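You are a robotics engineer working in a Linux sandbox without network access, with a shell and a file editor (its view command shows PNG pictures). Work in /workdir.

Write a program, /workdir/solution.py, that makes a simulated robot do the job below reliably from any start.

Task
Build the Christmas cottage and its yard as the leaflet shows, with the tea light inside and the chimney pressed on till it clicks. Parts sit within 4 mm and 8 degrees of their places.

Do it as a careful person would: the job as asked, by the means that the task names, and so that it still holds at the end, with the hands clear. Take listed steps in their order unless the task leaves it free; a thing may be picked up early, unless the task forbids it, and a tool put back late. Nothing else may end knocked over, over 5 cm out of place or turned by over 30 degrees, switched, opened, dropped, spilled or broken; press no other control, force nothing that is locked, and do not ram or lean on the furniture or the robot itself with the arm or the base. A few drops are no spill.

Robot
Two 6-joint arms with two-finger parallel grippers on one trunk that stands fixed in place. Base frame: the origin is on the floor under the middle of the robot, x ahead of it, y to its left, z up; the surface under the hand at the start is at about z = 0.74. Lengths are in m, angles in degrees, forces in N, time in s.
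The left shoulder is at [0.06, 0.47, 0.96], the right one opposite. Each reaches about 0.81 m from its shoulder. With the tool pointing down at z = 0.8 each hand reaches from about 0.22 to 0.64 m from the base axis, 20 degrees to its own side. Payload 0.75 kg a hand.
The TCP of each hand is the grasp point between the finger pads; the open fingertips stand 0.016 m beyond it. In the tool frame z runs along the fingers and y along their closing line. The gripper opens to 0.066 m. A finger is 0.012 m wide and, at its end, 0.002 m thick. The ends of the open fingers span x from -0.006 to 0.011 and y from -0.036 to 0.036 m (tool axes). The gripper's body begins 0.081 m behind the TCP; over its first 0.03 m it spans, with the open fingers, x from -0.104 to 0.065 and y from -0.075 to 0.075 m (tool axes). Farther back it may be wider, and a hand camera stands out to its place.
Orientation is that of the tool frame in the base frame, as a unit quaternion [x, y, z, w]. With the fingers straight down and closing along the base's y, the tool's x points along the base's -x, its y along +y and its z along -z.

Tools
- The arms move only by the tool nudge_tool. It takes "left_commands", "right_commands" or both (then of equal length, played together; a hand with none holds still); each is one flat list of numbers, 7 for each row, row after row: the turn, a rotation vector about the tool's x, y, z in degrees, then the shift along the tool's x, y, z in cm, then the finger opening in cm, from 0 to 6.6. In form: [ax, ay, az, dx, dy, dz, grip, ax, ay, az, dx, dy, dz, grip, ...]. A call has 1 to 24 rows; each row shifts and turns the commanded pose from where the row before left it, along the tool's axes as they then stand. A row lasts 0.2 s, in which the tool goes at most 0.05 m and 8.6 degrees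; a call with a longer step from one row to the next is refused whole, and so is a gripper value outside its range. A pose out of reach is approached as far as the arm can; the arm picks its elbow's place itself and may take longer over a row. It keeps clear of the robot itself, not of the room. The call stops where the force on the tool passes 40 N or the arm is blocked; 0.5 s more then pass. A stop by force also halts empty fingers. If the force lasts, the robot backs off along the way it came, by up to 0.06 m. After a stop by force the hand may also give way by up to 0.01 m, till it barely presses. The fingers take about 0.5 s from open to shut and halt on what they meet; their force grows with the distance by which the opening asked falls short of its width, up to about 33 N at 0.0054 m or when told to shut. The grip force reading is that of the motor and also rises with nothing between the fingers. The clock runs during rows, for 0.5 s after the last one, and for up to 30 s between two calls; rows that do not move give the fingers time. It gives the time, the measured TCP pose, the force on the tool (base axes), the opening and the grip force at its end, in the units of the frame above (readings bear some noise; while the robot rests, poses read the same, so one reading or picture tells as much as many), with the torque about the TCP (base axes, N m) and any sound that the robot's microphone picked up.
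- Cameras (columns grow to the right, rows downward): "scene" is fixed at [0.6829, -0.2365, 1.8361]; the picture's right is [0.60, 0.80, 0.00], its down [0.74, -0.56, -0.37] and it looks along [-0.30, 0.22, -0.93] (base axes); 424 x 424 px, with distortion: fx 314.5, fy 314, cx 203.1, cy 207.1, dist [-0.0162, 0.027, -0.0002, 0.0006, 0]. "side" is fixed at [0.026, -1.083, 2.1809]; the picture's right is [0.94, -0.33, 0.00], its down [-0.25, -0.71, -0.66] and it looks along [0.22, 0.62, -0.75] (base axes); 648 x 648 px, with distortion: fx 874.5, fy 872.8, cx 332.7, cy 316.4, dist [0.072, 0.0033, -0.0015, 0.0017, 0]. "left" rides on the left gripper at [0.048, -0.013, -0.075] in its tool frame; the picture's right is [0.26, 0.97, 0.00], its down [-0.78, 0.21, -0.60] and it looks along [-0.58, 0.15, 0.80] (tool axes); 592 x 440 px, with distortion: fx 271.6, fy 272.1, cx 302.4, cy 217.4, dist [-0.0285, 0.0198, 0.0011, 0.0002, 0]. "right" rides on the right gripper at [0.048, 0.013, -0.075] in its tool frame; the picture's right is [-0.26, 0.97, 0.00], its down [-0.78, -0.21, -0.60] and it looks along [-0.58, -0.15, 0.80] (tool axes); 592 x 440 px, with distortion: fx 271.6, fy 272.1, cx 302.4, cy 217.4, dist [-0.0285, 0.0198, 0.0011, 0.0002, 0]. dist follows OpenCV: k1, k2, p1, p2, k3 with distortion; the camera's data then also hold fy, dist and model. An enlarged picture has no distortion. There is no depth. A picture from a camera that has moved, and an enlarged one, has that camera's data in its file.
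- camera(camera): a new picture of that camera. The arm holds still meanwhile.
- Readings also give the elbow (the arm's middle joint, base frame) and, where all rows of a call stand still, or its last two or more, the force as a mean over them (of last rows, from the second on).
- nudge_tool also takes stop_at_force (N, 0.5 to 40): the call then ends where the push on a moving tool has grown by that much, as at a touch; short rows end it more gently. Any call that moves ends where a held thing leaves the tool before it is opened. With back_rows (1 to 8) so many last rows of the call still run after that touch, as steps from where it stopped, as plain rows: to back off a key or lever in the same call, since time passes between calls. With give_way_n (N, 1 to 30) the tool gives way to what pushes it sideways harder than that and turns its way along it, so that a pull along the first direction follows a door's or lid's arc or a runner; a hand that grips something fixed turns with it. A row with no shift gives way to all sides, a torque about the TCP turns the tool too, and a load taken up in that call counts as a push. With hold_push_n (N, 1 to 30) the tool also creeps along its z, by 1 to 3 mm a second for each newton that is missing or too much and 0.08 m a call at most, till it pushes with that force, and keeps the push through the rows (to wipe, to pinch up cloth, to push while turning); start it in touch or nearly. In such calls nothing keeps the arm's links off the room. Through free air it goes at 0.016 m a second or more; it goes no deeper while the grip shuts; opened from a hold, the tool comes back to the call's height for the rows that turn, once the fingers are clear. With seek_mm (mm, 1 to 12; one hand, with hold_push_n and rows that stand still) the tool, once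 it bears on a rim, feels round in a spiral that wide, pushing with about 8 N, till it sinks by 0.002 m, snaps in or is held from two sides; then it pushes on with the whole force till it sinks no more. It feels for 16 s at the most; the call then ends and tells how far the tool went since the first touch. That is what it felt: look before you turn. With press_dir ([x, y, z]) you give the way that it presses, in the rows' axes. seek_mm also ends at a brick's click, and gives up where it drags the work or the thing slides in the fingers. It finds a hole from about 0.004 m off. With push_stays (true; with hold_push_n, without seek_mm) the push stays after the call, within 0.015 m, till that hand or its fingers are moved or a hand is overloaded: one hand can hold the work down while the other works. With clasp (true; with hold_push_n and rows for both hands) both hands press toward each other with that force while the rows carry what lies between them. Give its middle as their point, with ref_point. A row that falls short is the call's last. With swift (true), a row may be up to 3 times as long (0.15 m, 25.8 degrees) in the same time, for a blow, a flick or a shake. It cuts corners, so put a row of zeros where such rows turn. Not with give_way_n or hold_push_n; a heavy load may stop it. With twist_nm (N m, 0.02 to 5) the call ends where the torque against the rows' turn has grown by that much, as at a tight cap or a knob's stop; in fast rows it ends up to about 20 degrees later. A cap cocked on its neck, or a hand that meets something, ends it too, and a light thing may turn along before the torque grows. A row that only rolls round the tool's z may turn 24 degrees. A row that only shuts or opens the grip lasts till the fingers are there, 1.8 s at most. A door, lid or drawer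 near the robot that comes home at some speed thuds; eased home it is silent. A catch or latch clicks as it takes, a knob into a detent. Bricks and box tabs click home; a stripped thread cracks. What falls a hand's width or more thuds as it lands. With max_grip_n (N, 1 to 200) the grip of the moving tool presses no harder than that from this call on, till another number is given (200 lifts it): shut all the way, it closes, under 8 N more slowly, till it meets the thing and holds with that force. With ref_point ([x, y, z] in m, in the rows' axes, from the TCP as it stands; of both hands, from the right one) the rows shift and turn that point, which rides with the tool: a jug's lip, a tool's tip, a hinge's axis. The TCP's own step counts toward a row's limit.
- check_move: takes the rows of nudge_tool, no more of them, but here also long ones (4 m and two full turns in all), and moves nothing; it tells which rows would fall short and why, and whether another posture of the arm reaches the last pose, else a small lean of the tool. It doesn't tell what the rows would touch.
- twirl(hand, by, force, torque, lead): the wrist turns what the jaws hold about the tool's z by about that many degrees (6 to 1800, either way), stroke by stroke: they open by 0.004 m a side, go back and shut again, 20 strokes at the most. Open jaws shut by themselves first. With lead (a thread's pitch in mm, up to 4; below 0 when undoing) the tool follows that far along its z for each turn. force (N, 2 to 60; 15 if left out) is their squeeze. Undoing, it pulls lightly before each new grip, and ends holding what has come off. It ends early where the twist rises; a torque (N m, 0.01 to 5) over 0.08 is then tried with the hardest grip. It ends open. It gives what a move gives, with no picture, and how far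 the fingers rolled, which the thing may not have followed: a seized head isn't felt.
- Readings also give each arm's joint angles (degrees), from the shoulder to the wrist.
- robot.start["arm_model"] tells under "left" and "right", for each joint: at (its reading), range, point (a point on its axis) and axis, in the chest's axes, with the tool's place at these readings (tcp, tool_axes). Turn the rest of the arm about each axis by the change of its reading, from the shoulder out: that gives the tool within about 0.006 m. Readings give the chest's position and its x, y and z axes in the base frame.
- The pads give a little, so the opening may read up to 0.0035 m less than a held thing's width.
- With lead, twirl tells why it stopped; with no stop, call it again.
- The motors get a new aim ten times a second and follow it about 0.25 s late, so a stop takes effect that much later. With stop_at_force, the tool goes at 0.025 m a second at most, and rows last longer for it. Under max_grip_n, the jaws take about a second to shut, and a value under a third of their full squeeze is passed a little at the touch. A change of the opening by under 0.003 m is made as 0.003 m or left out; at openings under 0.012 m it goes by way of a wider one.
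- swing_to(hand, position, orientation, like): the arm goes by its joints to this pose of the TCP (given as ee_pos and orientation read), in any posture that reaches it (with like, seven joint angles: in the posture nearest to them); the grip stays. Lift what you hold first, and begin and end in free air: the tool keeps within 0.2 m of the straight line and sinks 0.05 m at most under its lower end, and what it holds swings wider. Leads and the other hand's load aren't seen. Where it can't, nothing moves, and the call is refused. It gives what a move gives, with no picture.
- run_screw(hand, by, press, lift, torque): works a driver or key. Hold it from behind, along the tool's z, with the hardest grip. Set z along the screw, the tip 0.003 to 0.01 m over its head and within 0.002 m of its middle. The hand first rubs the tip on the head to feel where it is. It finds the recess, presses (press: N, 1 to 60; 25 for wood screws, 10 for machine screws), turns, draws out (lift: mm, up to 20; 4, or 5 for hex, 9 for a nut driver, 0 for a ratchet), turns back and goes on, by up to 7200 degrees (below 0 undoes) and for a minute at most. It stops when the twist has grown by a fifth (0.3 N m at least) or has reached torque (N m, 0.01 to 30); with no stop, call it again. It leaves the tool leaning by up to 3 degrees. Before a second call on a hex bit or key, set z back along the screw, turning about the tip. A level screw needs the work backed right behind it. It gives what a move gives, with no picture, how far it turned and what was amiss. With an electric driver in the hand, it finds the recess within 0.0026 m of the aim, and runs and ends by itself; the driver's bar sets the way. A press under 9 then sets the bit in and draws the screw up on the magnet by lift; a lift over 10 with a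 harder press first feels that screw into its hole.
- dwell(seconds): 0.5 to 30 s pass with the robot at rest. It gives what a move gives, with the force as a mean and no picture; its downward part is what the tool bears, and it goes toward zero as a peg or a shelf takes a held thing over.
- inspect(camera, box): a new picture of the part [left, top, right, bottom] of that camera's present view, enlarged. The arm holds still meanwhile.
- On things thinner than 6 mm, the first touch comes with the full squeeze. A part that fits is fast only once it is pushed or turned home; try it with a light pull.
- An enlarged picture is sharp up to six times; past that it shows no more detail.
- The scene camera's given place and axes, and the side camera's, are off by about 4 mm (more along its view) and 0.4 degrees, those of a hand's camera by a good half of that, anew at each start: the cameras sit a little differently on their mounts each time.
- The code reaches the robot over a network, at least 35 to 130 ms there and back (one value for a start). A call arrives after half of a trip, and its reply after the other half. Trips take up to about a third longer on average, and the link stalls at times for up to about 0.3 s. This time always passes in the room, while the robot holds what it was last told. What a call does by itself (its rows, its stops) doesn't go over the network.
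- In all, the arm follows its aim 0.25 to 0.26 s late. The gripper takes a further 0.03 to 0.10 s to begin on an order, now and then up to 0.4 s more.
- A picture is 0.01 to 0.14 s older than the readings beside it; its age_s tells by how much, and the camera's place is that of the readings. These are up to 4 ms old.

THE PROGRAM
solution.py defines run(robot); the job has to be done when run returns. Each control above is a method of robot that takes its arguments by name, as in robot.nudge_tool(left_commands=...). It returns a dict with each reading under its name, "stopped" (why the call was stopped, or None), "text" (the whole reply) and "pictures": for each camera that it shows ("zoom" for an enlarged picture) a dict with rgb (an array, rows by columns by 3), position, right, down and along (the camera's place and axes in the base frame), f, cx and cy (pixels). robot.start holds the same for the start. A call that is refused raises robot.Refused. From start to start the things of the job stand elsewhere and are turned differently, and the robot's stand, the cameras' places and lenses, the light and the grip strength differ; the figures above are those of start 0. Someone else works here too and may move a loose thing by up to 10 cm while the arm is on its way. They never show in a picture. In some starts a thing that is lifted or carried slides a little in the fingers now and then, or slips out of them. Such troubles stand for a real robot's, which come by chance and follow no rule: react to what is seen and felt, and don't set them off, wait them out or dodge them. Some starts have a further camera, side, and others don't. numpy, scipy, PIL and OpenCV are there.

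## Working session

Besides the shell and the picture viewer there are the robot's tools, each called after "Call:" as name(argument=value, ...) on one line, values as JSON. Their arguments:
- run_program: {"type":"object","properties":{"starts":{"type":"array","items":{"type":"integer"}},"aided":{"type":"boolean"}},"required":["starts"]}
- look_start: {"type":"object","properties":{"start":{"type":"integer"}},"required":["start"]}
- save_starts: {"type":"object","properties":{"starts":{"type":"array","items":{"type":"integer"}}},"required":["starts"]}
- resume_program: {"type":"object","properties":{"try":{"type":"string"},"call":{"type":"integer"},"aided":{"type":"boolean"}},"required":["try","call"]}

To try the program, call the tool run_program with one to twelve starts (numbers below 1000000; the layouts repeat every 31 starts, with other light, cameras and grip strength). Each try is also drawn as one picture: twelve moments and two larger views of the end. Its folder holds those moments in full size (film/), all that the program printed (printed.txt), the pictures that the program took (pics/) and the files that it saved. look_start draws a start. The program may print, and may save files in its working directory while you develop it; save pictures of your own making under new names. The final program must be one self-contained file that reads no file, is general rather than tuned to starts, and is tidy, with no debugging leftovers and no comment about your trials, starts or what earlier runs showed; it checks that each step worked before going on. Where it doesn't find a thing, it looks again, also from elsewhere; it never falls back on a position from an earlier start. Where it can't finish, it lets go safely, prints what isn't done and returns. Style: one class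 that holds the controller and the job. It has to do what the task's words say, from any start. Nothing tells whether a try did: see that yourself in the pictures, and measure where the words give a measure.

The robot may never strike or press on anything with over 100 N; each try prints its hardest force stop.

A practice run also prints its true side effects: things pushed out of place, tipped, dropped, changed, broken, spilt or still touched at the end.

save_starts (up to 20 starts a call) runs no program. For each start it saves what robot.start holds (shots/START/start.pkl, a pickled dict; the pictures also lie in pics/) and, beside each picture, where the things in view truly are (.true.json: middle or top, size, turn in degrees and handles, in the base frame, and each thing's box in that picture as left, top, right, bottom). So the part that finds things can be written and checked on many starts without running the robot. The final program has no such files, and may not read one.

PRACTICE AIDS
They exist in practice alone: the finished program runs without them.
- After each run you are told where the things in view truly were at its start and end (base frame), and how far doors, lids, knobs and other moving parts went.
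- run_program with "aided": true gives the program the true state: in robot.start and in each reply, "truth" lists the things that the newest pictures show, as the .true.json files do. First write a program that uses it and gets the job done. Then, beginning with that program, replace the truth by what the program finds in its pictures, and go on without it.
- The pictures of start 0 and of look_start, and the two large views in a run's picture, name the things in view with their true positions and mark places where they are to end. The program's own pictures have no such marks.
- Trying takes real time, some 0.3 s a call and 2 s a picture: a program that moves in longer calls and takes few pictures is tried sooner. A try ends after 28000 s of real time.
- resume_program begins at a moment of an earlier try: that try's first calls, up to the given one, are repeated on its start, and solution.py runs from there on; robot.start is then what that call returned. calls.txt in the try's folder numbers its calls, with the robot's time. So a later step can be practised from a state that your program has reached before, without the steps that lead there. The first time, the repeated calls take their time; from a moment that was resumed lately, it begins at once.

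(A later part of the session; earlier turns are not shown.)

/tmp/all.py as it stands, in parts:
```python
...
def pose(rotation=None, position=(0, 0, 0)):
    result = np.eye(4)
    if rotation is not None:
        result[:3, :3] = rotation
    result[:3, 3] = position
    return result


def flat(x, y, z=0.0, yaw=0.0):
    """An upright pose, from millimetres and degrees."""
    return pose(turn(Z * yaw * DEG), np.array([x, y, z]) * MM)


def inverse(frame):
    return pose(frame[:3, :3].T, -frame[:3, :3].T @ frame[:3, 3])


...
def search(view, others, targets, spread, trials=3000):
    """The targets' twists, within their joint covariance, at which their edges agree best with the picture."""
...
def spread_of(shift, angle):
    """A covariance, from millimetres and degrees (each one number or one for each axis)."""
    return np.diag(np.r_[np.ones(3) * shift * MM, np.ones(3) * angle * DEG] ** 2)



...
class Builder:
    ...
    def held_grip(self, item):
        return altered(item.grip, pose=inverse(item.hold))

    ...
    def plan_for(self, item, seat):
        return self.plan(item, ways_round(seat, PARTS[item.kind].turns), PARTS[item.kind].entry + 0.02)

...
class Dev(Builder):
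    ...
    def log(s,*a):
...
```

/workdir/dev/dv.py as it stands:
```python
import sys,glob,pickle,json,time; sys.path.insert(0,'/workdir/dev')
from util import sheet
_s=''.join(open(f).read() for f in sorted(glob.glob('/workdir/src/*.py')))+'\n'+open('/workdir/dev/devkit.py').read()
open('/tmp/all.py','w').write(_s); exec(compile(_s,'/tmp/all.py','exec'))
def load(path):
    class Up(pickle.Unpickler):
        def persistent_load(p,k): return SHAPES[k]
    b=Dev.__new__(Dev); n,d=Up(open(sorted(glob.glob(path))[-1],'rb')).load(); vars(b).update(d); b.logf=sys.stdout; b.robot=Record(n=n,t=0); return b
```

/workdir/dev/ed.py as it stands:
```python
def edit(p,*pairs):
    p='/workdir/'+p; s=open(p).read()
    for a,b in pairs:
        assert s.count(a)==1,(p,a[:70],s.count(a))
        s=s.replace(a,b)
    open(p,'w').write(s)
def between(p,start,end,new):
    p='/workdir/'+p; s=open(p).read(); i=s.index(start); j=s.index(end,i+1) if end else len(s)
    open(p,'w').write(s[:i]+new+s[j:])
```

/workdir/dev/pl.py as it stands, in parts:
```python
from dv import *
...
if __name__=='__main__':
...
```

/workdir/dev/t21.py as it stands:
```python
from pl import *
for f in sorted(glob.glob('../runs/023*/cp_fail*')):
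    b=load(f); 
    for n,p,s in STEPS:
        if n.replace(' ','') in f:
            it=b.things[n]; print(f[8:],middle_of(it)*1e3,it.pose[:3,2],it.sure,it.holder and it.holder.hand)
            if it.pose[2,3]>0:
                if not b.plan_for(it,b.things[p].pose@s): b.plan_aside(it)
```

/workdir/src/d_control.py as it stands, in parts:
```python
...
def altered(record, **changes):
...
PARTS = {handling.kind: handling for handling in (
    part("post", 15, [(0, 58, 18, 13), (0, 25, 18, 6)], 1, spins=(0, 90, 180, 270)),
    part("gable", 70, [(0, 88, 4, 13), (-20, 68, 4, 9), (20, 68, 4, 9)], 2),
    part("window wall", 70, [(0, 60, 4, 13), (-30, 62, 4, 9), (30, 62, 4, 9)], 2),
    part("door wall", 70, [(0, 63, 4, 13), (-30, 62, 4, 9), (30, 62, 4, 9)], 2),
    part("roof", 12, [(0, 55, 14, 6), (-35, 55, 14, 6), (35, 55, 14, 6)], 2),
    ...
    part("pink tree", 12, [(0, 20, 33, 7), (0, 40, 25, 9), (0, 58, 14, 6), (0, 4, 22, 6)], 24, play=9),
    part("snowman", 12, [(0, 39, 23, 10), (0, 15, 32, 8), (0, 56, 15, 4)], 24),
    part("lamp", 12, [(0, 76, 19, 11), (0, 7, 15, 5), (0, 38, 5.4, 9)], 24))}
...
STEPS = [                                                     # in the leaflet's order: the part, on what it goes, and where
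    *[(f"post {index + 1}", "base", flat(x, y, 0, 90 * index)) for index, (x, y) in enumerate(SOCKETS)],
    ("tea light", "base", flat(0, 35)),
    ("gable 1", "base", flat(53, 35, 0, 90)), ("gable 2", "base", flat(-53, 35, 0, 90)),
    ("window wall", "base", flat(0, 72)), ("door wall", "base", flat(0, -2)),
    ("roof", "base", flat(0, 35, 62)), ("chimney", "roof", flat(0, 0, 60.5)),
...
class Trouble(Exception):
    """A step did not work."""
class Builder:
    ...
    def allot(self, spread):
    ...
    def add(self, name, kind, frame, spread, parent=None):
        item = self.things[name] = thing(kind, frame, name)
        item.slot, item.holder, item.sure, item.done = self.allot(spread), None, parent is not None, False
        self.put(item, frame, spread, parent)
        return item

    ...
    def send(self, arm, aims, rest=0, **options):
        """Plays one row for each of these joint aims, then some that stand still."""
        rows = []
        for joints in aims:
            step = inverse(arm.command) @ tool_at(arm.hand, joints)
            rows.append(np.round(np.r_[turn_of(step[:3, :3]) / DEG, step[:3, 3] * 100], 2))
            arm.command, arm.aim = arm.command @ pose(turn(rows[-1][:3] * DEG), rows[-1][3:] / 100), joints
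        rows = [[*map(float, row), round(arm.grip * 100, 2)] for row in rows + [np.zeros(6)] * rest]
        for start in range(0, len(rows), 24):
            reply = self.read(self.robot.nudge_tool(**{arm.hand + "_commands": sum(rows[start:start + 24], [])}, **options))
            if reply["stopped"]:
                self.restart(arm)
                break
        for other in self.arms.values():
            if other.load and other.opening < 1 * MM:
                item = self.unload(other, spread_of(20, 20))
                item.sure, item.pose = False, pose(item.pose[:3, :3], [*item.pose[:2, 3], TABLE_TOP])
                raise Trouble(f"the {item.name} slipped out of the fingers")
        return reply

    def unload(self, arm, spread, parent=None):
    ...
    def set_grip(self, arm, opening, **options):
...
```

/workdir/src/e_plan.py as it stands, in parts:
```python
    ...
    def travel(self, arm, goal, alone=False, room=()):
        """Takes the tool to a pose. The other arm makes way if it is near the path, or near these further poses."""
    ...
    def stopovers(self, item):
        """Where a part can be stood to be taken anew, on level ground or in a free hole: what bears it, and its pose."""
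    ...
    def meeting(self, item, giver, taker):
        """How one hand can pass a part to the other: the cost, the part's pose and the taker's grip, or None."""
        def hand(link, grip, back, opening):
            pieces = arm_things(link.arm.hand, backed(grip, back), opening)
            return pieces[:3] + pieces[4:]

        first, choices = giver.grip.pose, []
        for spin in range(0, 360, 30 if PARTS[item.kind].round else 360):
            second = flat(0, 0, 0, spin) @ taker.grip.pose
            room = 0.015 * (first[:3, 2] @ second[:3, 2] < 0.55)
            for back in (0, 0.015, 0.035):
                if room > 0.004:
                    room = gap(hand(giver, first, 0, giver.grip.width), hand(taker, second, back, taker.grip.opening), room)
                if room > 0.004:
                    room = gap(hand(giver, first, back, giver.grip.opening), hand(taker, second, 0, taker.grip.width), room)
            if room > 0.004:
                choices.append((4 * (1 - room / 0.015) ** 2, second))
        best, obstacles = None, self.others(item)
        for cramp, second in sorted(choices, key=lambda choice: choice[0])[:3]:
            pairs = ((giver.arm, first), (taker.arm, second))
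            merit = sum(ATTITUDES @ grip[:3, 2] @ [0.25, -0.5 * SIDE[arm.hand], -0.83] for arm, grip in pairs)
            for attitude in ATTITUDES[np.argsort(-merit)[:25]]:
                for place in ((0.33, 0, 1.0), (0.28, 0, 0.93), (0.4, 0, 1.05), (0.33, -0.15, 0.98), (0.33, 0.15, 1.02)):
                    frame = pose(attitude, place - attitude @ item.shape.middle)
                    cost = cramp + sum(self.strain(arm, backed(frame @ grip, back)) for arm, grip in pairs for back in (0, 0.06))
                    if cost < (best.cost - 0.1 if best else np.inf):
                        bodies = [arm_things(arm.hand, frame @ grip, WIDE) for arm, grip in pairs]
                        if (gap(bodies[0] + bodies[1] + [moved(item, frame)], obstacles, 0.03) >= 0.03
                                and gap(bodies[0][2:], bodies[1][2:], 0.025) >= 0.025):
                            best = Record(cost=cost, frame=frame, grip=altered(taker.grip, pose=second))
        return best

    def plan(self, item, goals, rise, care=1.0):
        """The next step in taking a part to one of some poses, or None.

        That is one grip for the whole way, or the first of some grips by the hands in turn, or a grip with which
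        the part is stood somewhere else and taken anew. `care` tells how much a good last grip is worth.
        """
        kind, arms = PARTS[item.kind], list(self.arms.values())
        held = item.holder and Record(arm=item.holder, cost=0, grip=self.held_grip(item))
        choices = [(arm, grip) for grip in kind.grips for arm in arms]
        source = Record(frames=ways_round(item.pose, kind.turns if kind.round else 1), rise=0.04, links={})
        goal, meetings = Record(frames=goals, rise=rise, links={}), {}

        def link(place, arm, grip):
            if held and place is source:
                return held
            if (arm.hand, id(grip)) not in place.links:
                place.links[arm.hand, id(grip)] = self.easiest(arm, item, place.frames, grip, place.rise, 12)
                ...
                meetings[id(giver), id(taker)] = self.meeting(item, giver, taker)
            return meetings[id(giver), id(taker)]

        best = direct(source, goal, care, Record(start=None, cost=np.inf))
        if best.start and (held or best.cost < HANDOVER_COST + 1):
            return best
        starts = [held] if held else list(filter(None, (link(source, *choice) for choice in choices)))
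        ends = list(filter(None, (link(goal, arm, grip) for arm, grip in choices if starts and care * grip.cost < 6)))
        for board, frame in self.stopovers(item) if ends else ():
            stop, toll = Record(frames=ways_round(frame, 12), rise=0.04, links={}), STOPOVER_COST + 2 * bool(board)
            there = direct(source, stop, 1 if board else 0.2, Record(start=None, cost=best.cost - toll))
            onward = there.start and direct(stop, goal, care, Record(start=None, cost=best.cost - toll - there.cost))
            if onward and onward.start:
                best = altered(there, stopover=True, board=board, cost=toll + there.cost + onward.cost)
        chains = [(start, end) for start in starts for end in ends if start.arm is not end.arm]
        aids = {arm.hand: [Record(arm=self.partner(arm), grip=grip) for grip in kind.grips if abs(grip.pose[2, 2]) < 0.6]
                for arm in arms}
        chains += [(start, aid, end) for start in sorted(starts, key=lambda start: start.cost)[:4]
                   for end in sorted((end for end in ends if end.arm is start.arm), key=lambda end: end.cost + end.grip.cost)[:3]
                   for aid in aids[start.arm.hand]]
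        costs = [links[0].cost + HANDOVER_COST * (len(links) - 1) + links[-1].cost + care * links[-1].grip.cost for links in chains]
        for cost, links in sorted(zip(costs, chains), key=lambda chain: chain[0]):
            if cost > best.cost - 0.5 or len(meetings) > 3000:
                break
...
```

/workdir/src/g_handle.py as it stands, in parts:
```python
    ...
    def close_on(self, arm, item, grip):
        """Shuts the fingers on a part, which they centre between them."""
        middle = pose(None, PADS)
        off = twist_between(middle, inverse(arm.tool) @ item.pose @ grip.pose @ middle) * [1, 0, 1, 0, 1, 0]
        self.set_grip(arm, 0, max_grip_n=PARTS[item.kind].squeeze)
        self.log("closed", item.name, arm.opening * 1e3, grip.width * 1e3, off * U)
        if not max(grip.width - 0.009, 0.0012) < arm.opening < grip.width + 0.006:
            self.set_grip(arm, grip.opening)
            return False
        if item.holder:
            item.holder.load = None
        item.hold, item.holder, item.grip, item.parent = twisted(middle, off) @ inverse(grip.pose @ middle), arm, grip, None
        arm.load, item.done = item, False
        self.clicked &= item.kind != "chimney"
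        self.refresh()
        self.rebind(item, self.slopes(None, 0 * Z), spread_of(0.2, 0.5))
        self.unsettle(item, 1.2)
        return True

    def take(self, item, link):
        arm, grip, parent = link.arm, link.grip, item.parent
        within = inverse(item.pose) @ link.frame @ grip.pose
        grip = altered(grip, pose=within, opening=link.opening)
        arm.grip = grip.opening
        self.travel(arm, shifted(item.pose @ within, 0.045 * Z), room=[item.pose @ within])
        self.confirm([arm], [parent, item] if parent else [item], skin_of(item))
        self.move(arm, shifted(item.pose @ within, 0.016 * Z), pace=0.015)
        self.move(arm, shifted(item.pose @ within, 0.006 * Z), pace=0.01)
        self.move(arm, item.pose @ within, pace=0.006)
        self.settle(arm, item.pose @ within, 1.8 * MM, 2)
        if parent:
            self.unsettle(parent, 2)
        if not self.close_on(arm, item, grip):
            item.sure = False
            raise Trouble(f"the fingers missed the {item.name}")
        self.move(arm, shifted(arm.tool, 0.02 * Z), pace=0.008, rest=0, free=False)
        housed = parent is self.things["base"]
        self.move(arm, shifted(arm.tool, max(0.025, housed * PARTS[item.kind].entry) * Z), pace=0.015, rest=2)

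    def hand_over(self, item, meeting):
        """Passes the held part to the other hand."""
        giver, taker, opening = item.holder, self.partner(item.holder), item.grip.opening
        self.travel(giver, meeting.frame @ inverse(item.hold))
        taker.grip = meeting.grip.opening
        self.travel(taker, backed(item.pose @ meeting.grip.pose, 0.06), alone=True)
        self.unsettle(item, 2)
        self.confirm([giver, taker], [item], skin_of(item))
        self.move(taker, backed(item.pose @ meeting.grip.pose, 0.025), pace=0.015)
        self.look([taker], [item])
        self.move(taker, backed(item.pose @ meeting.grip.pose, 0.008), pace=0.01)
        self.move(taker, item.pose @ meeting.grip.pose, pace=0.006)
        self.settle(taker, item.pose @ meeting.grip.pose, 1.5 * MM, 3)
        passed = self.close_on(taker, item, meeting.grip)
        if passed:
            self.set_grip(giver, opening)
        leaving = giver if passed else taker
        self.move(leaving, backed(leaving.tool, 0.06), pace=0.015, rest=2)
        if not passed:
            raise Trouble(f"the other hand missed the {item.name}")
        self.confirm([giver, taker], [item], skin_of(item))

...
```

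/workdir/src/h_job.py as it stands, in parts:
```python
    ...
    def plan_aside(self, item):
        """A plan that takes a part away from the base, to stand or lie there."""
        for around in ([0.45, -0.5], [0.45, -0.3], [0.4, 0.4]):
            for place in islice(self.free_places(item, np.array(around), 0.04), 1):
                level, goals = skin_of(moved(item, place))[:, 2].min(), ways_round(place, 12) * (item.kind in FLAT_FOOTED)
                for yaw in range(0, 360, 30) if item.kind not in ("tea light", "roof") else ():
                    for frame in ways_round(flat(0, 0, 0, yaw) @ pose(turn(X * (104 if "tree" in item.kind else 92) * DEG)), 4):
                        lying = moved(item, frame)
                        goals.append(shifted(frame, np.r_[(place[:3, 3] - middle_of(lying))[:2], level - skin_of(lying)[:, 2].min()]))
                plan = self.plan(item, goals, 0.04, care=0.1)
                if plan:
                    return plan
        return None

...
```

```bash
cd /workdir && cat > /tmp/e.py <<'EOF'
import sys; sys.path.insert(0,'/workdir/dev')
from ed import *
edit('src/d_control.py',("(0, 56, 15, 4)], 24)","(0, 52, 22, 8)], 24)"),
 ("item.slot, item.holder, item.sure, item.done = self.allot(spread), None, parent is not None, False","item.slot, item.holder, item.sure, item.done, item.faults = self.allot(spread), None, parent is not None, False, []"))
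edit('src/e_plan.py',
 ("def plan(self, item, goals, rise, care=1.0):","def plan(self, item, goals, rise, final=True):"),
 ("the part is stood somewhere else and taken anew. `care` tells how much a good last grip is worth.","the part is stood somewhere else and taken anew. A hold that has failed counts as worse. Unless the goal is\n        final, any last grip will do."),
 ("        kind, arms = PARTS[item.kind], list(self.arms.values())\n","        kind, arms, care = PARTS[item.kind], list(self.arms.values()), 1 if final else 0.1\n        grips = [altered(grip, cost=grip.cost + 1.5 * item.faults.count(grip.rank)) for grip in kind.grips]\n"),
 ("choices = [(arm, grip) for grip in kind.grips for arm in arms]","choices = [(arm, grip) for grip in grips for arm in arms]"),
 ("for board, frame in self.stopovers(item) if ends else ():","for board, frame in self.stopovers(item) if ends and final else ():"),
 ("for grip in kind.grips if abs(grip.pose[2, 2]) < 0.6]","for grip in grips if abs(grip.pose[2, 2]) < 0.6]"))
edit('src/h_job.py',("self.plan(item, goals, 0.04, care=0.1)","self.plan(item, goals, 0.04, final=False)"))
edit('dev/dv.py',("b.robot=Record(n=n,t=0); return b","b.robot=Record(n=n,t=0)\n    for t in b.things.values(): t.faults=getattr(t,'faults',[])\n    return b"))
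EOF
python /tmp/e.py; cd dev; export OMP_NUM_THREADS=1 OPENBLAS_NUM_THREADS=1; sed -i 's#runs/023\*/cp_fail\*#runs/02[35]*/cp_fail*#' t21.py; timeout 570 python t21.py 2>&1 | cut -c1-200
```

```text
023_start1/cp_failchimney_1348.pkl [    0.       0.   -4984.55] [0. 0. 1.] False None
023_start1/cp_failtealight_763.pkl [    0.    -0. -4982.] [0. 0. 1.] False None
023_start4/cp_failredtree_541.pkl [ 587.5  -551.27  753.74] [-0.76 -0.58 -0.28] True None
[541 0s] PLAN red tree 10.3s start right 105/r0 0.00 end left 29/r2 0.78 meet 29/r2 0.1 = 7.0
023_start4/cp_failtealight_220.pkl [ 304.41 -301.82  766.39] [-0.62 -0.04  0.78] True None
[220 0s] PLAN tea light 0.9s start right -20/r0 0.71 end right -20/r0 2.67  = 4.4
023_start5/cp_failchimney_751.pkl [    0.       0.   -4984.55] [0. 0. 1.] False None
023_start5/cp_failgreentree_770.pkl [ 529.28 -121.07  799.33] [-0.84  0.52 -0.17] True right
[770 0s] PLAN green tree 4.2s start right -90/r1 0.00 end left 10/r2 0.02 meet 10/r2 0.0 = 6.0
023_start8/cp_failchimney_513.pkl [402.61 -69.12 766.62] [0.26 0.97 0.  ] True None
[513 0s] PLAN chimney 1.0s none
[513 0s] PLAN chimney 1.1s none
[513 0s] PLAN chimney 1.0s none
[513 0s] PLAN chimney 1.0s none
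023_start8/cp_failpinktree_543.pkl [ 529.3  -182.92  786.01] [-0.02  0.03  1.  ] True None
[543 0s] PLAN pink tree 9.8s start right 45/r2 0.27 end left 59/r0 0.80 meet 59/r0 0.4 = 8.2
023_start9/cp_faildoorwall_968.pkl [335.36  69.11 968.36] [-0.3  -0.06  0.95] True left
[968 0s] PLAN door wall 5.7s start left 54/r0 0.00 end left 10/r0 0.25 meet 105/r1 0.0 = 10.9
025_start0/cp_failredtree_913.pkl [ 327.61 -435.83  788.32] [-0.   -0.01  1.  ] False None
[913 0s] PLAN red tree 17.4s start right 59/r2 0.49 end left 45/r0 0.40 meet 45/r0 1.2 = 7.9
025_start0/cp_failsnowman_956.pkl [ 464.74 -529.54  795.91] [ 0.06 -0.99 -0.11] True right
[956 0s] PLAN snowman 4.2s start right 75/r1 0.00 end left 20/r2 0.06 meet 20/r2 0.5 = 6.5
025_start10/cp_failpinktree_686.pkl [ 500.63 -511.4   754.  ] [ 0.13 -0.95 -0.27] False None
[686 0s] PLAN pink tree 0.4s start right 45/r0 0.61 end right 45/r0 3.05  = 4.4
025_start14/cp_failchimney_478.pkl [ 586.77 -206.29  768.03] [ 0.5  -0.86  0.09] True None
[478 0s] PLAN chimney 4.2s start right 63/r3 1.39 end left 59/r1 0.66 meet 59/r1 1.6 = 11.3
025_start14/cp_failsnowman_797.pkl [ 401.66   -0.78 1049.6 ] [-0.96  0.05 -0.28] True left
[797 0s] PLAN snowman 3.8s none
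[797 0s] PLAN snowman 1.3s none
[797 0s] PLAN snowman 1.6s none
[797 0s] PLAN snowman 1.9s none
025_start3/cp_faillamp_2796.pkl [ 565.46 -378.32  829.43] [ 0.03 -0.01  1.11] True right
[2796 0s] PLAN lamp 7.9s none
[2796 0s] PLAN lamp 2.6s start right 14/r0 0.00 end right 20/r0 0.98 meet 75/r1 0.0 = 11.0
025_start7/cp_failchimney_500.pkl [ 309.16 -439.35  748.9 ] [0.99 0.09 0.08] True None
[500 0s] PLAN chimney 4.1s start right 63/r3 1.46 end left 59/r1 0.66 meet 59/r1 1.6 = 11.4
025_start7/cp_failpinktree_752.pkl [353.51 144.83 767.99] [ 0.03 -0.    1.  ] False None
[752 0s] PLAN pink tree 2.5s start left 10/r2 0.19 end left 10/r2 0.02  = 1.2
025_start7/cp_failredtree_1116.pkl [421.5  -61.63 829.88] [-0.  0.  1.] True right
[1116 0s] PLAN red tree 0.1s start right 12/r0 0.00 end right 12/r0 0.05  = 0.1
```

```bash
cd /workdir/dev; export OMP_NUM_THREADS=1 OPENBLAS_NUM_THREADS=1; sed -n 1,75p ../src/a_geom.py; ls ../runs/025_start14/cp* ../runs/025_start3/cp* ../runs/025_start0/cp* | xargs -n1 basename | tr '\n' ' '; python pl.py '../runs/025_start14/cp_redtree*' snowman;  python pl.py '../runs/025_start3/cp_snowman*' lamp; python pl.py '../runs/023_start8/cp_failchim*' chimney
```

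```text
"""Builds the Christmas cottage kit with two arms."""
from contextlib import suppress
from itertools import islice
from types import SimpleNamespace as Record

import cv2
import numpy as np
from scipy import linalg, ndimage
from scipy.spatial import ConvexHull
from scipy.spatial.transform import Rotation

MM = 0.001
DEG = np.pi / 180
X, Y, Z = np.eye(3)


# ---------------------------------------------------------------- poses

def turn(vector):
    """The rotation matrix of a rotation vector."""
    return cv2.Rodrigues(np.asarray(vector, float))[0]


def turn_of(matrix):
    """The rotation vector of a rotation matrix."""
    return Rotation.from_matrix(matrix).as_rotvec()


def pose(rotation=None, position=(0, 0, 0)):
    result = np.eye(4)
    if rotation is not None:
        result[:3, :3] = rotation
    result[:3, 3] = position
    return result


def flat(x, y, z=0.0, yaw=0.0):
    """An upright pose, from millimetres and degrees."""
    return pose(turn(Z * yaw * DEG), np.array([x, y, z]) * MM)


def inverse(frame):
    return pose(frame[:3, :3].T, -frame[:3, :3].T @ frame[:3, 3])


def carry(frame, points):
    return np.asarray(points) @ frame[:3, :3].T + frame[:3, 3]


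def shifted(frame, by):
    return pose(frame[:3, :3], frame[:3, 3] + by)


def twisted(frame, twist):
    """The frame shifted by twist[:3] and turned about its own origin by twist[3:]."""
    return pose(turn(twist[3:]) @ frame[:3, :3], frame[:3, 3] + twist[:3])


def twist_between(first, second):
    return np.r_[second[:3, 3] - first[:3, 3], turn_of(second[:3, :3] @ first[:3, :3].T)]


def norm(vector):
    return np.linalg.norm(vector, axis=-1)


def unit(vector):
    return vector / (norm(vector)[..., None] + 1e-12)


def tip_over(first, second):
    """The shortest rotation that takes one direction into another."""
    axis = np.cross(first, second)
    return turn(unit(axis) * np.arctan2(norm(axis), first @ second))

cp_chimney_584.pkl cp_doorwall_481.pkl cp_drag_76.pkl cp_end_956.pkl cp_failredtree_913.pkl cp_failsnowman_956.pkl cp_gable1_342.pkl cp_gable2_385.pkl cp_greentree_654.pkl cp_located_66.pkl cp_pin_28.pkl cp_pin_37.pkl cp_pin_47.pkl cp_pin_490.pkl cp_pin_56.pkl cp_pin_66.pkl cp_pin_778.pkl cp_pin_865.pkl cp_pin_885.pkl cp_pin_904.pkl cp_pin_947.pkl cp_pinktree_845.pkl cp_post1_148.pkl cp_post2_182.pkl cp_post3_222.pkl cp_post4_264.pkl cp_roof_527.pkl cp_survey_19.pkl cp_tealight_300.pkl cp_windowwall_440.pkl cp_doorwall_431.pkl cp_drag_77.pkl cp_end_797.pkl cp_failchimney_478.pkl cp_failsnowman_797.pkl cp_gable1_301.pkl cp_gable2_349.pkl cp_greentree_580.pkl cp_located_67.pkl cp_pin_27.pkl cp_pin_35.pkl cp_pin_441.pkl cp_pin_45.pkl cp_pin_489.pkl cp_pin_56.pkl cp_pin_580.pkl cp_pin_67.pkl cp_pin_735.pkl cp_pinktree_654.pkl cp_post1_111.pkl cp_post2_138.pkl cp_post3_172.pkl cp_post4_222.pkl cp_redtree_703.pkl cp_roof_478.pkl cp_survey_19.pkl cp_tealight_260.pkl cp_windowwall_390.pkl cp_chimney_632.pkl cp_doorwall_530.pkl cp_drag_75.pkl cp_end_3236.pkl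 cp_faillamp_2796.pkl cp_gable1_399.pkl cp_gable2_441.pkl cp_greentree_667.pkl cp_located_64.pkl cp_pin_28.pkl cp_pin_36.pkl cp_pin_45.pkl cp_pin_539.pkl cp_pin_55.pkl cp_pin_64.pkl cp_pin_702.pkl cp_pin_718.pkl cp_pinktree_763.pkl cp_post1_109.pkl cp_post2_158.pkl cp_post3_280.pkl cp_post4_314.pkl cp_redtree_799.pkl cp_roof_579.pkl cp_snowman_835.pkl cp_survey_19.pkl cp_tealight_350.pkl cp_windowwall_485.pkl snowman [ 479.67 -269.32  782.62] axis [0.02 0.   1.  ] seat [414.61 129.06 760.13]
  left take 0 []
  left set 30 ['0.0 10 r2', '0.1 20 r2', '0.1 20 r0', '0.1 -20 r2', '0.1 29 r0', '0.1 29 r2', '0.1 -29 r0', '0.1 -29 r2']
  right take 30 ['0.0 0 r0', '0.0 0 r2', '0.0 -10 r0', '0.0 -10 r2', '0.0 10 r0', '0.0 10 r2', '0.0 0 r1', '0.0 10 r1']
  right set 0 []
lamp [ 472.41 -204.23  794.55] axis [-0.  0.  1.] seat [432.26  90.39 760.02]
  left take 0 []
  left set 14 ['0.0 10 r0', '0.1 -20 r0', '0.1 20 r0', '0.1 -10 r0', '0.1 -29 r0', '0.1 29 r0', '0.2 0 r0', '0.3 -45 r0']
  right take 15 ['0.0 0 r0', '0.0 -10 r0', '0.0 10 r0', '0.1 -20 r0', '0.1 20 r0', '0.1 -29 r0', '0.1 29 r0', '0.3 -45 r0']
  right set 0 []
chimney [402.61 -69.12 766.62] axis [0.26 0.97 0.  ] seat [390.93  48.82 882.45]
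  left take 0 []
  left set 44 ['0.0 0 r1', '0.0 0 r2', '0.0 0 r0', '0.0 -10 r1', '0.0 10 r1', '0.0 -10 r0', '0.0 -10 r2', '0.0 10 r0']
  right take 0 []
  right set 32 ['0.1 -29 r0', '0.1 29 r0', '0.1 -29 r1', '0.1 29 r1', '0.1 -29 r2', '0.1 29 r2', '0.2 -20 r2', '0.2 -20 r1']
```

```bash
cd /workdir/dev; export OMP_NUM_THREADS=1 OPENBLAS_NUM_THREADS=1; cat > t27.py <<'EOF'
from pl import *
def st(b,n):
    p,s=[(p,s) for m,p,s in STEPS if m==n][0]; return b.things[p].pose@s
for f,n in (('025_start14/cp_redtree*','snowman'),('025_start3/cp_snowman*','lamp'),('025_start0/cp_pinktree*','snowman')):
    b=load('../runs/'+f); b.plan_for(b.things[n],st(b,n))
b=load('../runs/025_start14/cp_failsnowman*'); it=b.things['snowman']; print(it.hold, b.held_grip(it).pose, it.grip.rank)
EOF
python t27.py; ./lr 25 14 703 800 | grep -v "see#" | head -30
```

```text
[703 0s] PLAN snowman 9.8s start right 59/r2 0.48 end right 59/r2 2.76 STOP [420.   2. 760.] = 15.8
[835 0s] PLAN lamp 9.1s start right 59/r2 1.18 end left 45/r0 0.29 meet 45/r0 1.9 = 9.1
[845 0s] PLAN snowman 12.6s start right 45/r0 0.30 end right 45/r0 2.41 STOP [414.   2. 760.] = 15.5
[[ 0.01 -0.01 -1.    0.04]
 [-0.87 -0.5  -0.    0.  ]
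 [-0.5   0.87 -0.01  0.01]
 [ 0.    0.    0.    1.  ]] [[ 0.01 -0.87 -0.5   0.  ]
 [-0.01 -0.5   0.87 -0.01]
 [-1.   -0.   -0.01  0.04]
 [ 0.    0.    0.    1.  ]] 0
[703 1318s] RESULT red tree [-0.37  0.95 -0.74  0.14  1.39  0.2 ]
[703 1318s] ===== snowman 1787s real
[703 1318s] PLAN snowman 6.4s none
[703 1318s] PLAN snowman 6.8s none
[703 1318s] ASIDE snowman
[703 1318s] PLAN snowman 1.7s start right 29/r0 0.12 end right 29/r0 0.63  = 0.8
[711 1348s] closed snowman 21.20 23.00 [ 0.91 -0.   -0.    0.   -0.1  -0.  ]
[713 1351s] PLAN snowman 0.0s start right 29/r0 0.00 end right 29/r0 0.95  = 1.0
[718 1362s]   reply ['stopped in row 6 (right hand): the force on the tool passed its limit at 40 N (the readings are from after the stop); the commanded pose is now the 
[719 1364s]   reply ['stopped in row 7 (right hand): the force on the tool passed its limit at 42 N (the readings are from after the stop); the commanded pose is now the 
[723 1368s] TROUBLE the snowman is not where it was expected
[735 1386s] PIN#203 snowman True [ 470.92 -528.5   754.55] tilt 98 0.65/2.59/0.90 0.50/1.93/0.90 0.37/1.28/0.89 0.21/0.72/0.38 0.20/0.69/0.17 0.35/2.59/0.04
[735 1386s] ASIDE snowman
[735 1386s] PLAN snowman 0.5s start right 90/r1 0.01 end right 90/r1 0.00  = 0.6
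[743 1406s] closed snowman 29.60 32.00 [ 0.38  0.    0.69 -0.    0.05  0.  ]
[745 1409s] PLAN snowman 1.1s none
[745 1409s] PLAN snowman 1.5s none
[745 1409s] PLAN snowman 1.6s start right 90/r1 0.00 end left -90/r0 0.00 meet -90/r0 1.9 = 7.8
[756 1431s] closed snowman 20.80 23.00 [ 0.02 -0.   -0.08 -0.    0.14  0.  ]
[762 1434s] passed snowman
[762 1434s] PLAN snowman 1.2s start left -90/r0 0.00 end right 90/r1 0.00 meet 90/r1 1.4 = 7.0
[773 1446s] closed snowman 29.20 32.00 [ 0.17  0.   -1.29 -0.    0.11  0.  ]
[779 1449s] passed snowman
[779 1449s] PLAN snowman 1.2s none
[779 1449s] PLAN snowman 1.3s none
[779 1449s] PLAN snowman 1.3s start right 90/r1 0.00 end left 90/r0 0.00 meet 90/r0 2.0 = 7.5
[791 1470s] closed snowman 20.80 23.00 [-0.67 -0.   -0.43 -0.   -0.2   0.  ]
[797 1474s] passed snowman
[797 1474s] PLAN snowman 1.1s none
[797 1474s] PLAN snowman 1.4s none
```

```bash
cd /workdir/dev; cat > /tmp/e.py <<'EOF'
import sys; sys.path.insert(0,'/workdir/dev')
from ed import *
edit('src/e_plan.py',
 ("""the cost, the part's pose and the taker's grip, or None.\"\"\"""","""the cost, the part's pose and both grips, or None.\"\"\""""),
 ("first, choices = giver.grip.pose, []","second, choices = taker.grip.pose, []"),
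 ("second = flat(0, 0, 0, spin) @ taker.grip.pose","first = flat(0, 0, 0, spin) @ giver.grip.pose"),
 ("choices.append((4 * (1 - room / 0.015) ** 2, second))","choices.append((4 * (1 - room / 0.015) ** 2, first))"),
 ("for cramp, second in sorted(","for cramp, first in sorted("),
 ("frame=frame, grip=altered(taker.grip, pose=second))","frame=frame, hold=inverse(first), grip=taker.grip)"))
edit('src/g_handle.py',
 ("""        arm, grip, parent = link.arm, link.grip, item.parent
        within = inverse(item.pose) @ link.frame @ grip.pose
        grip = altered(grip, pose=within, opening=link.opening)
        arm.grip = grip.opening
""","""        arm, grip, within, parent = link.arm, altered(link.grip, opening=link.opening), link.grip.pose, item.parent
        arm.grip, item.pose = grip.opening, link.frame
"""),
 ("""            item.sure = False
            raise Trouble(f"the fingers missed""","""            item.sure = False
            raise Trouble(f"the fingers missed"""),
 ("""        self.travel(giver, meeting.frame @ inverse(item.hold))
""","""        item.hold = meeting.hold
        self.travel(giver, meeting.frame @ inverse(item.hold))
"""),
 ("""            self.set_grip(arm, grip.opening)
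            return False
""","""            item.faults.append(grip.rank)
            self.set_grip(arm, grip.opening)
            return False
"""))
edit('src/d_control.py',
 ("""                item = self.unload(other, spread_of(20, 20))
""","""                item = self.unload(other, spread_of(20, 20))
                item.faults.append(item.grip.rank)
"""))
EOF
python /tmp/e.py; ./sm 25 | cut -c1-330
```

```text
0: pre:0 post1:8 post2:1 post3:2 post4:2 tealight:1 gable1:1 gable2:1 windowwall:3 doorwall:1 roof:1 chimney:1 @527[<heard: snap>] greentree:7 pinktree:14H @654[<stopped in row 1 (right hand): the held >; X slipped out of fingers] redtree:0 @845[fingers missed X*4; GAVE UP] snowman:0 @913[ASIDE snowman; <stopped in row 6 (right 
2: pre:0 @0[<stopped in row 11 (left hand): the held >] post1:1 post2:2 post3:1 post4:4 tealight:1 gable1:5 gable2:1 windowwall:1 doorwall:2 roof:2 chimney:1H @547[<heard: snap>] greentree:15 pinktree:4 redtree:4 snowman:1 lamp:1 fence1:6H fence2:1
3: pre:0 post1:1 post2:3 post3:15 post4:1 tealight:1 gable1:2 gable2:1 windowwall:1 doorwall:2 roof:1 chimney:1 @579[<heard: snap>] greentree:1 pinktree:1H @667[<heard: thud, thud, stopped in row 1 (lef>; X slipped out of fingers] redtree:1 snowman:1 lamp:220 @835[ASIDE lamp; X doesn't get into a useful grip; ASIDE lamp; X doesn
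6: pre:0 post1:1 post2:2 post3:1 post4:2 tealight:1 gable1:1 gable2:1 windowwall:1 doorwall:1 roof:1 chimney:1 @457[<heard: snap>] greentree:1 pinktree:1 redtree:1H snowman:1 lamp:1 fence1:1 fence2:1
7: pre:0 @0[<stopped in row 10 (left hand): the held >; <stopped in row 11 (left hand): the held >] post1:1 post2:1 post3:2 post4:4 tealight:1 @250[X sits badly in fingers] gable1:1 gable2:1 windowwall:1 doorwall:1 roof:1 chimney:0 @500[ASIDE chimney; noplan; ASIDE chimney; noplan; ASIDE chimney; noplan; ASIDE chimney; noplan*2;
10: pre:0 post1:5 post2:1 post3:2 post4:2 tealight:1H gable1:1 gable2:2 windowwall:1 doorwall:1 roof:1 chimney:1 @515[<heard: snap>] greentree:1 pinktree:0 @604[<stopped in row 4 (right hand): the force>; <stopped in row 2 (right hand): the force>; fingers missed X; <stopped in row 4 (right hand): the force>; <stopped in row 2 (
12: pre:0 @0[<stopped in row 9 (left hand): the held t>] post1:7 post2:4 post3:1 post4:1 tealight:1 gable1:1 gable2:1 windowwall:1 doorwall:1 roof:1 chimney:1H @513[<heard: snap>] greentree:2 pinktree:1H redtree:1H snowman:1 lamp:1 fence1:2H fence2:1
14: pre:0 post1:2 post2:1 post3:1 post4:3 tealight:1 gable1:1 gable2:2 windowwall:1 doorwall:1 roof:1 chimney:0 @478[ASIDE chimney; noplan; ASIDE chimney; noplan; ASIDE chimney; noplan; ASIDE chimney; noplan*2; ASIDE chimney; noplan; ASIDE chimney; noplan; ASIDE chimney; noplan; ASIDE chimney; noplan*2; ASIDE chimney; noplan; AS
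```

```bash
cd /workdir/dev; ./lr 25 3 165 282 | grep -v "hover" | cut -c1-130 | head -70
```

```text
[166 275s] closed post 3 17.30 18.00 [-0.34  0.    0.92 -0.    0.05 -0.  ]
[168 278s] PLAN post 3 0.0s start left 10/r0 0.00 end left 10/r0 0.02  = 0.0
[173 298s]   see#55 l sur 0.8 base:199/234(0.8) boar:13/13(0.5) post3:70/76(0.8) 
[176 300s]   see#56 l sur 0.9 base:436/505(0.3) boar:13/14(0.5) post3:166/180(0.1) 
[179 305s] touch [ 0.1  -0.93 15.81 -0.12  0.04 -0.03]
[180 306s] press [-0.2   0.24 13.2  -0.04 -0.04 -0.03]
[185 313s] touch [ 0.49 -0.36 15.32 -0.02 -0.03  0.13]
[186 314s] press [ 0.14  0.52 12.71  0.06  0.04 -0.04]
[188 316s]   see#57 l sur 0.7 base:204/239(0.3) boar:13/13(0.4) post3:70/76(1.0) 
[192 323s] touch [ 1.11 -1.47 15.37 -0.44 -0.26 -0.03]
[193 324s] press [ 0.11  0.24 12.52  0.04 -0.26 -0.19]
[198 331s] touch [-0.34 -0.22 14.78 -0.27 -0.11 -0.13]
[199 332s] press [-0.85  0.54 12.26 -0.03 -0.02 -0.06]
[203 336s]   see#58 l sur 1.2 base:454/519(0.4) boar:32/32(0.2) post3:136/169(0.3) 
[206 340s] touch [-0.46 -0.98 13.56 -0.14 -0.04 -0.27]
[207 341s] press [ 0.43 -0.1  12.17 -0.05 -0.3  -0.41]
[212 350s] touch [-0.87  1.27 13.91  0.04 -0.02  0.05]
[213 351s] press [-0.05  2.05 13.01  0.13 -0.11 -0.11]
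[215 352s]   see#59 l sur 0.9 base:206/244(0.4) boar:13/13(0.4) post3:66/74(1.2) 
[219 358s] touch [ 1.    0.31 14.72 -0.23 -0.2   0.22]
[220 359s] press [ 0.43  0.97 12.69  0.02 -0.14 -0.03]
[225 367s] touch [-0.77  1.1  12.79  0.19  0.2   0.1 ]
[226 368s] press [-0.43  0.88 12.51  0.27 -0.03  0.12]
[230 372s]   see#60 l sur 1.3 base:454/514(0.5) boar:14/14(0.4) post3:147/167(0.3) 
[233 376s] touch [ 0.91  0.82 12.77 -0.    0.06  0.05]
[234 377s] press [ 0.57  0.9  12.37  0.08 -0.01  0.13]
[239 385s] touch [-1.56  1.68 12.89  0.19  0.22  0.02]
[240 387s] press [-0.6   1.48 12.11  0.11 -0.01  0.12]
[242 389s]   see#61 l sur 1.3 base:208/251(0.3) boar:19/19(0.2) post3:64/67(2.0) 
[246 394s] touch [ 1.75 -2.29 14.72 -0.48 -0.26  0.16]
[247 395s] press [ 1.81 -1.93 13.8  -0.24 -0.33  0.24]
[252 403s] touch [-0.28  2.17 12.63  0.26  0.15  0.05]
[253 404s] press [ 0.31  1.19 11.85  0.1  -0.03 -0.1 ]
[257 408s]   see#62 l sur 1.1 base:483/558(0.6) boar:47/47(0.3) post3:97/131(0.3) 
[260 412s] touch [-0.84 -0.49 13.35  0.1   0.05  0.04]
[261 413s] press [-0.66  0.19 12.06  0.11 -0.11  0.13]
[266 421s] touch [ 0.95 -0.79 15.42 -0.11  0.1   0.11]
[267 422s] press [ 0.46  0.55 12.1   0.14  0.02 -0.05]
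[269 424s]   see#63 l sur 1.0 base:216/255(0.4) boar:26/26(0.3) post3:48/57(1.3) 
[273 430s] touch [ 0.64 -0.13 15.62 -0.19 -0.25  0.01]
[274 431s] press [-0.13  1.22 10.79 -0.03 -0.08  0.08]
[275 433s] lower -2.00 [ 0.22 -0.63 -0.7  -0.11 -0.15  0.25]
[276 433s]   see#64 l sur 1.0 base:202/253(0.3) boar:30/30(0.3) post3:55/59(0.5) 
[276 433s] lowered [ 0.33 -0.45 -1.21 -0.39 -0.09  0.17]
[280 437s]   see#65 l sur 0.9 base:474/550(0.3) boar:65/65(0.2) post3:181/202(0.6) 
[280 437s] RESULT post 3 [ 0.25 -0.55 -1.65  0.04  0.05 -0.02]
[280 437s] ===== post 4 622s real
[280 437s] PLAN post 4 0.3s start left 29/r0 0.13 end left 29/r0 0.45  = 0.8
[280 437s] PLAN post 4 0.3s start left 29/r0 0.13 end left 29/r0 0.45  = 0.8
```

```bash
cd /workdir/dev; cat > taps.py <<'EOF'
import sys,glob,re,numpy as np
for d in sorted(glob.glob(f'/workdir/runs/{int(sys.argv[1]):03d}_start*')):
    P=[];low=None
    for l in open(d+'/log.txt'):
        m=re.search(r'\] (touch|press|RESULT [a-z 0-9]*?) \[(.*)\]',l)
        if not m: continue
        v=np.array(m[2].split(),float)
        if m[1]=='touch': t=v
        elif m[1]=='press': P.append('(%.1f %.1f %.1f>%.1f)'%(v[0],v[1],t[2],v[2]))
        else:
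            if int(sys.argv[2])<=len(P)<=16: print(d[-7:],m[1][7:],''.join(P[:9]),'..',P[-1],'end',v[:3].round(1))
            P=[]
EOF
python taps.py 25 4; python taps.py 23 5
```

```text
_start0 post 1 (0.1 -0.5 13.6>12.4)(2.0 -1.1 17.2>14.4)(0.1 1.0 13.7>13.3)(0.2 1.1 17.4>13.7)(0.2 0.1 14.4>12.5)(0.2 0.0 13.7>12.6)(0.2 0.7 14.5>13.0)(-0.4 0.6 14.8>9.8) .. (-0.4 0.6 14.8>9.8) end [ 0.  -0.3 -0.7]
_start0 green tree (0.0 -0.7 11.3>8.8)(0.3 0.1 10.3>10.3)(0.0 -1.1 10.7>8.9)(0.5 0.8 10.6>10.4)(1.1 0.2 10.9>9.7)(-2.0 -0.5 10.1>9.9)(-0.1 -1.8 10.6>8.2) .. (-0.1 -1.8 10.6>8.2) end [ 0.2  0.4 -1.9]
_start0 pink tree (1.3 1.4 11.9>11.8)(0.4 1.2 11.9>11.8)(0.7 1.2 12.5>12.5)(-0.7 2.1 12.5>12.4)(-2.4 0.7 12.9>12.9)(-1.0 2.3 12.9>12.9)(-0.7 2.5 13.0>12.5)(-1.6 1.0 14.9>14.3)(0.8 3.6 15.8>15.2) .. (-3.5 3.2 13.7>3.6) end [ 0.2 -0.9  0.1]
start10 post 1 (0.0 -0.3 13.4>13.1)(-0.1 0.0 15.3>13.0)(-0.1 -0.5 14.3>12.8)(-0.2 0.1 14.6>12.6)(-0.3 0.6 14.3>10.5) .. (-0.3 0.6 14.3>10.5) end [ 0.   0.1 -0.1]
start12 post 1 (-0.2 0.1 13.4>13.1)(0.1 0.2 15.0>12.9)(-0.1 0.0 14.4>13.2)(0.3 0.1 13.7>13.1)(0.1 0.2 14.4>12.3)(0.6 -0.8 14.6>14.3)(0.0 0.3 15.1>10.1) .. (0.0 0.3 15.1>10.1) end [ 0.1  0.3 -0.2]
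start12 post 2 (-0.8 0.6 15.8>12.3)(0.3 1.1 16.5>12.8)(-0.6 0.1 14.8>12.1)(-0.6 0.8 13.2>10.1) .. (-0.6 0.8 13.2>10.1) end [ 0.  -0.8 -1.6]
_start2 post 4 (-0.3 -0.1 12.8>12.5)(-0.2 -0.3 13.8>12.5)(-0.3 0.1 14.7>12.7)(-0.2 0.5 14.0>10.8) .. (-0.2 0.5 14.0>10.8) end [ 0.6  0.  -1.5]
_start2 gable 1 (-4.4 -2.2 69.4>66.9)(-5.1 0.1 70.0>61.7)(1.2 0.9 71.0>68.4)(-1.4 -0.5 68.1>67.8)(-6.7 1.6 66.9>58.5) .. (-6.7 1.6 66.9>58.5) end [ 0.7 -0.5  0.1]
_start2 green tree (1.0 1.0 12.7>8.7)(0.4 1.3 10.4>8.8)(0.1 1.1 9.9>9.5)(1.2 1.5 11.7>8.6)(-0.1 1.7 10.4>9.0)(1.5 1.6 11.0>9.7)(-0.1 2.6 10.2>9.8)(2.2 2.3 10.7>9.5)(1.4 1.9 10.9>9.3) .. (-1.0 1.3 11.2>7.3) end [-0.1 -0.8 -1.6]
_start2 red tree (-1.0 -0.8 9.9>9.3)(-0.1 -1.3 9.8>9.2)(0.7 -0.4 11.2>9.6)(0.2 -1.4 9.3>7.5) .. (0.2 -1.4 9.3>7.5) end [ 0.3  0.4 -1.6]
_start2 fence 1 (0.0 1.0 10.8>8.6)(-0.7 -0.1 12.0>11.9)(-0.1 1.0 10.8>9.1)(-0.1 1.1 11.8>11.0)(-0.4 1.4 10.7>7.9)(-0.0 1.6 11.1>7.8) .. (-0.0 1.6 11.1>7.8) end [-0.1 -0.1 -0.1]
_start3 post 3 (-0.2 0.2 15.8>13.2)(0.1 0.5 15.3>12.7)(0.1 0.2 15.4>12.5)(-0.8 0.5 14.8>12.3)(0.4 -0.1 13.6>12.2)(-0.1 2.0 13.9>13.0)(0.4 1.0 14.7>12.7)(-0.4 0.9 12.8>12.5)(0.6 0.9 12.8>12.4) .. (-0.1 1.2 15.6>10.8) end [ 0.2 -0.6 -1.6]
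_start3 lamp (-1.0 -1.5 11.5>10.6)(0.4 0.7 11.8>10.3)(-0.4 -0.5 10.2>10.0)(-0.3 -0.1 11.6>9.4)(-2.3 -1.5 9.4>8.0) .. (-2.3 -1.5 9.4>8.0) end [-0.   0.1  0.6]
_start3 lamp (-0.5 -0.4 12.5>9.1)(0.0 1.1 11.6>11.3)(0.9 -0.6 11.4>11.0)(-0.4 -1.9 11.1>10.6)(-2.8 -1.0 10.4>6.5) .. (-2.8 -1.0 10.4>6.5) end [ 0.1 -0.2  0.8]
_start7 post 4 (-0.7 -0.5 13.4>13.1)(-0.2 -0.1 14.5>12.8)(0.1 -0.2 13.6>12.8)(-1.8 0.1 14.8>10.1) .. (-1.8 0.1 14.8>10.1) end [ 0.4 -0.  -1. ]
_start7 snowman (-1.3 -0.5 10.2>9.2)(0.7 0.5 11.3>11.3)(0.4 0.7 11.8>11.8)(0.9 -1.4 12.1>11.8)(0.4 0.2 11.8>11.8)(-0.5 -1.0 11.6>11.7)(1.1 -1.6 11.8>11.9)(1.3 -0.3 12.2>12.1)(0.4 -0.1 12.4>11.8) .. (-2.4 -0.6 13.1>7.7) end [0.  0.3 1.8]
_start7 lamp (-2.0 -1.0 12.9>10.0)(-1.3 0.4 11.5>10.6)(-3.5 0.3 13.9>10.5)(-4.8 -3.5 9.7>2.5) .. (-4.8 -3.5 9.7>2.5) end [-0.1  0.2 -0.3]
_start7 fence 1 (-1.7 -0.1 10.8>10.5)(-0.1 -0.2 11.5>10.2)(0.1 1.0 11.5>8.8)(0.5 3.4 10.5>8.1)(-0.7 2.3 10.8>7.1)(0.1 -3.7 14.8>14.5)(0.1 -2.2 15.1>13.3)(-0.8 -3.1 17.1>15.1)(1.4 -2.8 13.1>12.7) .. (-0.8 2.2 9.8>8.2) end [-0.2 -0.  -0.3]
_start7 fence 2 (0.4 0.4 12.5>12.4)(0.4 -0.2 11.7>11.4)(0.6 0.6 12.4>12.3)(-0.3 -1.0 10.5>7.4) .. (-0.3 -1.0 10.5>7.4) end [-0.2 -0.1  1. ]
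_start1 red tree (-0.5 3.2 11.2>6.0)(-0.7 1.7 10.8>7.2)(-0.3 3.6 10.9>7.1)(-0.8 3.6 11.1>7.2)(-0.1 -0.6 11.9>9.6)(1.1 -0.7 10.6>9.6)(-0.8 -2.1 11.6>6.0) .. (-0.8 -2.1 11.6>6.0) end [-0.4  1.  -0.9]
_start5 post 1 (-0.1 0.4 14.5>12.8)(0.5 -0.3 14.1>13.2)(0.1 0.1 15.1>13.1)(-0.4 -0.3 16.1>13.0)(-0.7 0.2 13.8>13.5)(-0.6 0.7 13.2>11.0) .. (-0.6 0.7 13.2>11.0) end [ 0.   0.4 -0.1]
_start8 post 4 (-0.8 0.9 15.0>12.6)(-1.7 1.2 14.2>13.0)(-1.1 0.3 17.3>11.8)(-0.1 0.1 15.0>11.4)(-0.1 -0.6 13.0>11.1) .. (-0.1 -0.6 13.0>11.1) end [ 0.1 -0.2 -0.5]
```

```bash
cd /workdir/dev; cat > /tmp/t.py <<'EOF'
import glob,re,numpy as np
for d in sorted(glob.glob('/workdir/runs/025_start*')):
    S=[]
    for l in open(d+'/log.txt'):
        if 'see#' in l:
            m=re.findall(r':(\d+)/(\d+)',l)
            if m:
                f,n=np.array(m,int).sum(0)
                if n>60: S.append(f/n)
    print(d[-7:],len(S),np.percentile(S,[2,5,10,25,50,75]).round(2))
EOF
python /tmp/t.py
```

```text
_start0 200 [0.63 0.71 0.77 0.88 0.92 0.96]
start10 204 [0.82 0.85 0.87 0.9  0.93 0.97]
start12 226 [0.83 0.86 0.89 0.92 0.95 0.97]
start14 202 [0.71 0.74 0.78 0.9  0.94 0.97]
_start2 244 [0.83 0.85 0.88 0.91 0.95 0.97]
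_start3 538 [0.75 0.79 0.86 0.93 0.98 1.  ]
_start6 193 [0.79 0.83 0.86 0.9  0.94 0.96]
_start7 378 [0.68 0.72 0.76 0.84 0.9  0.95]
```

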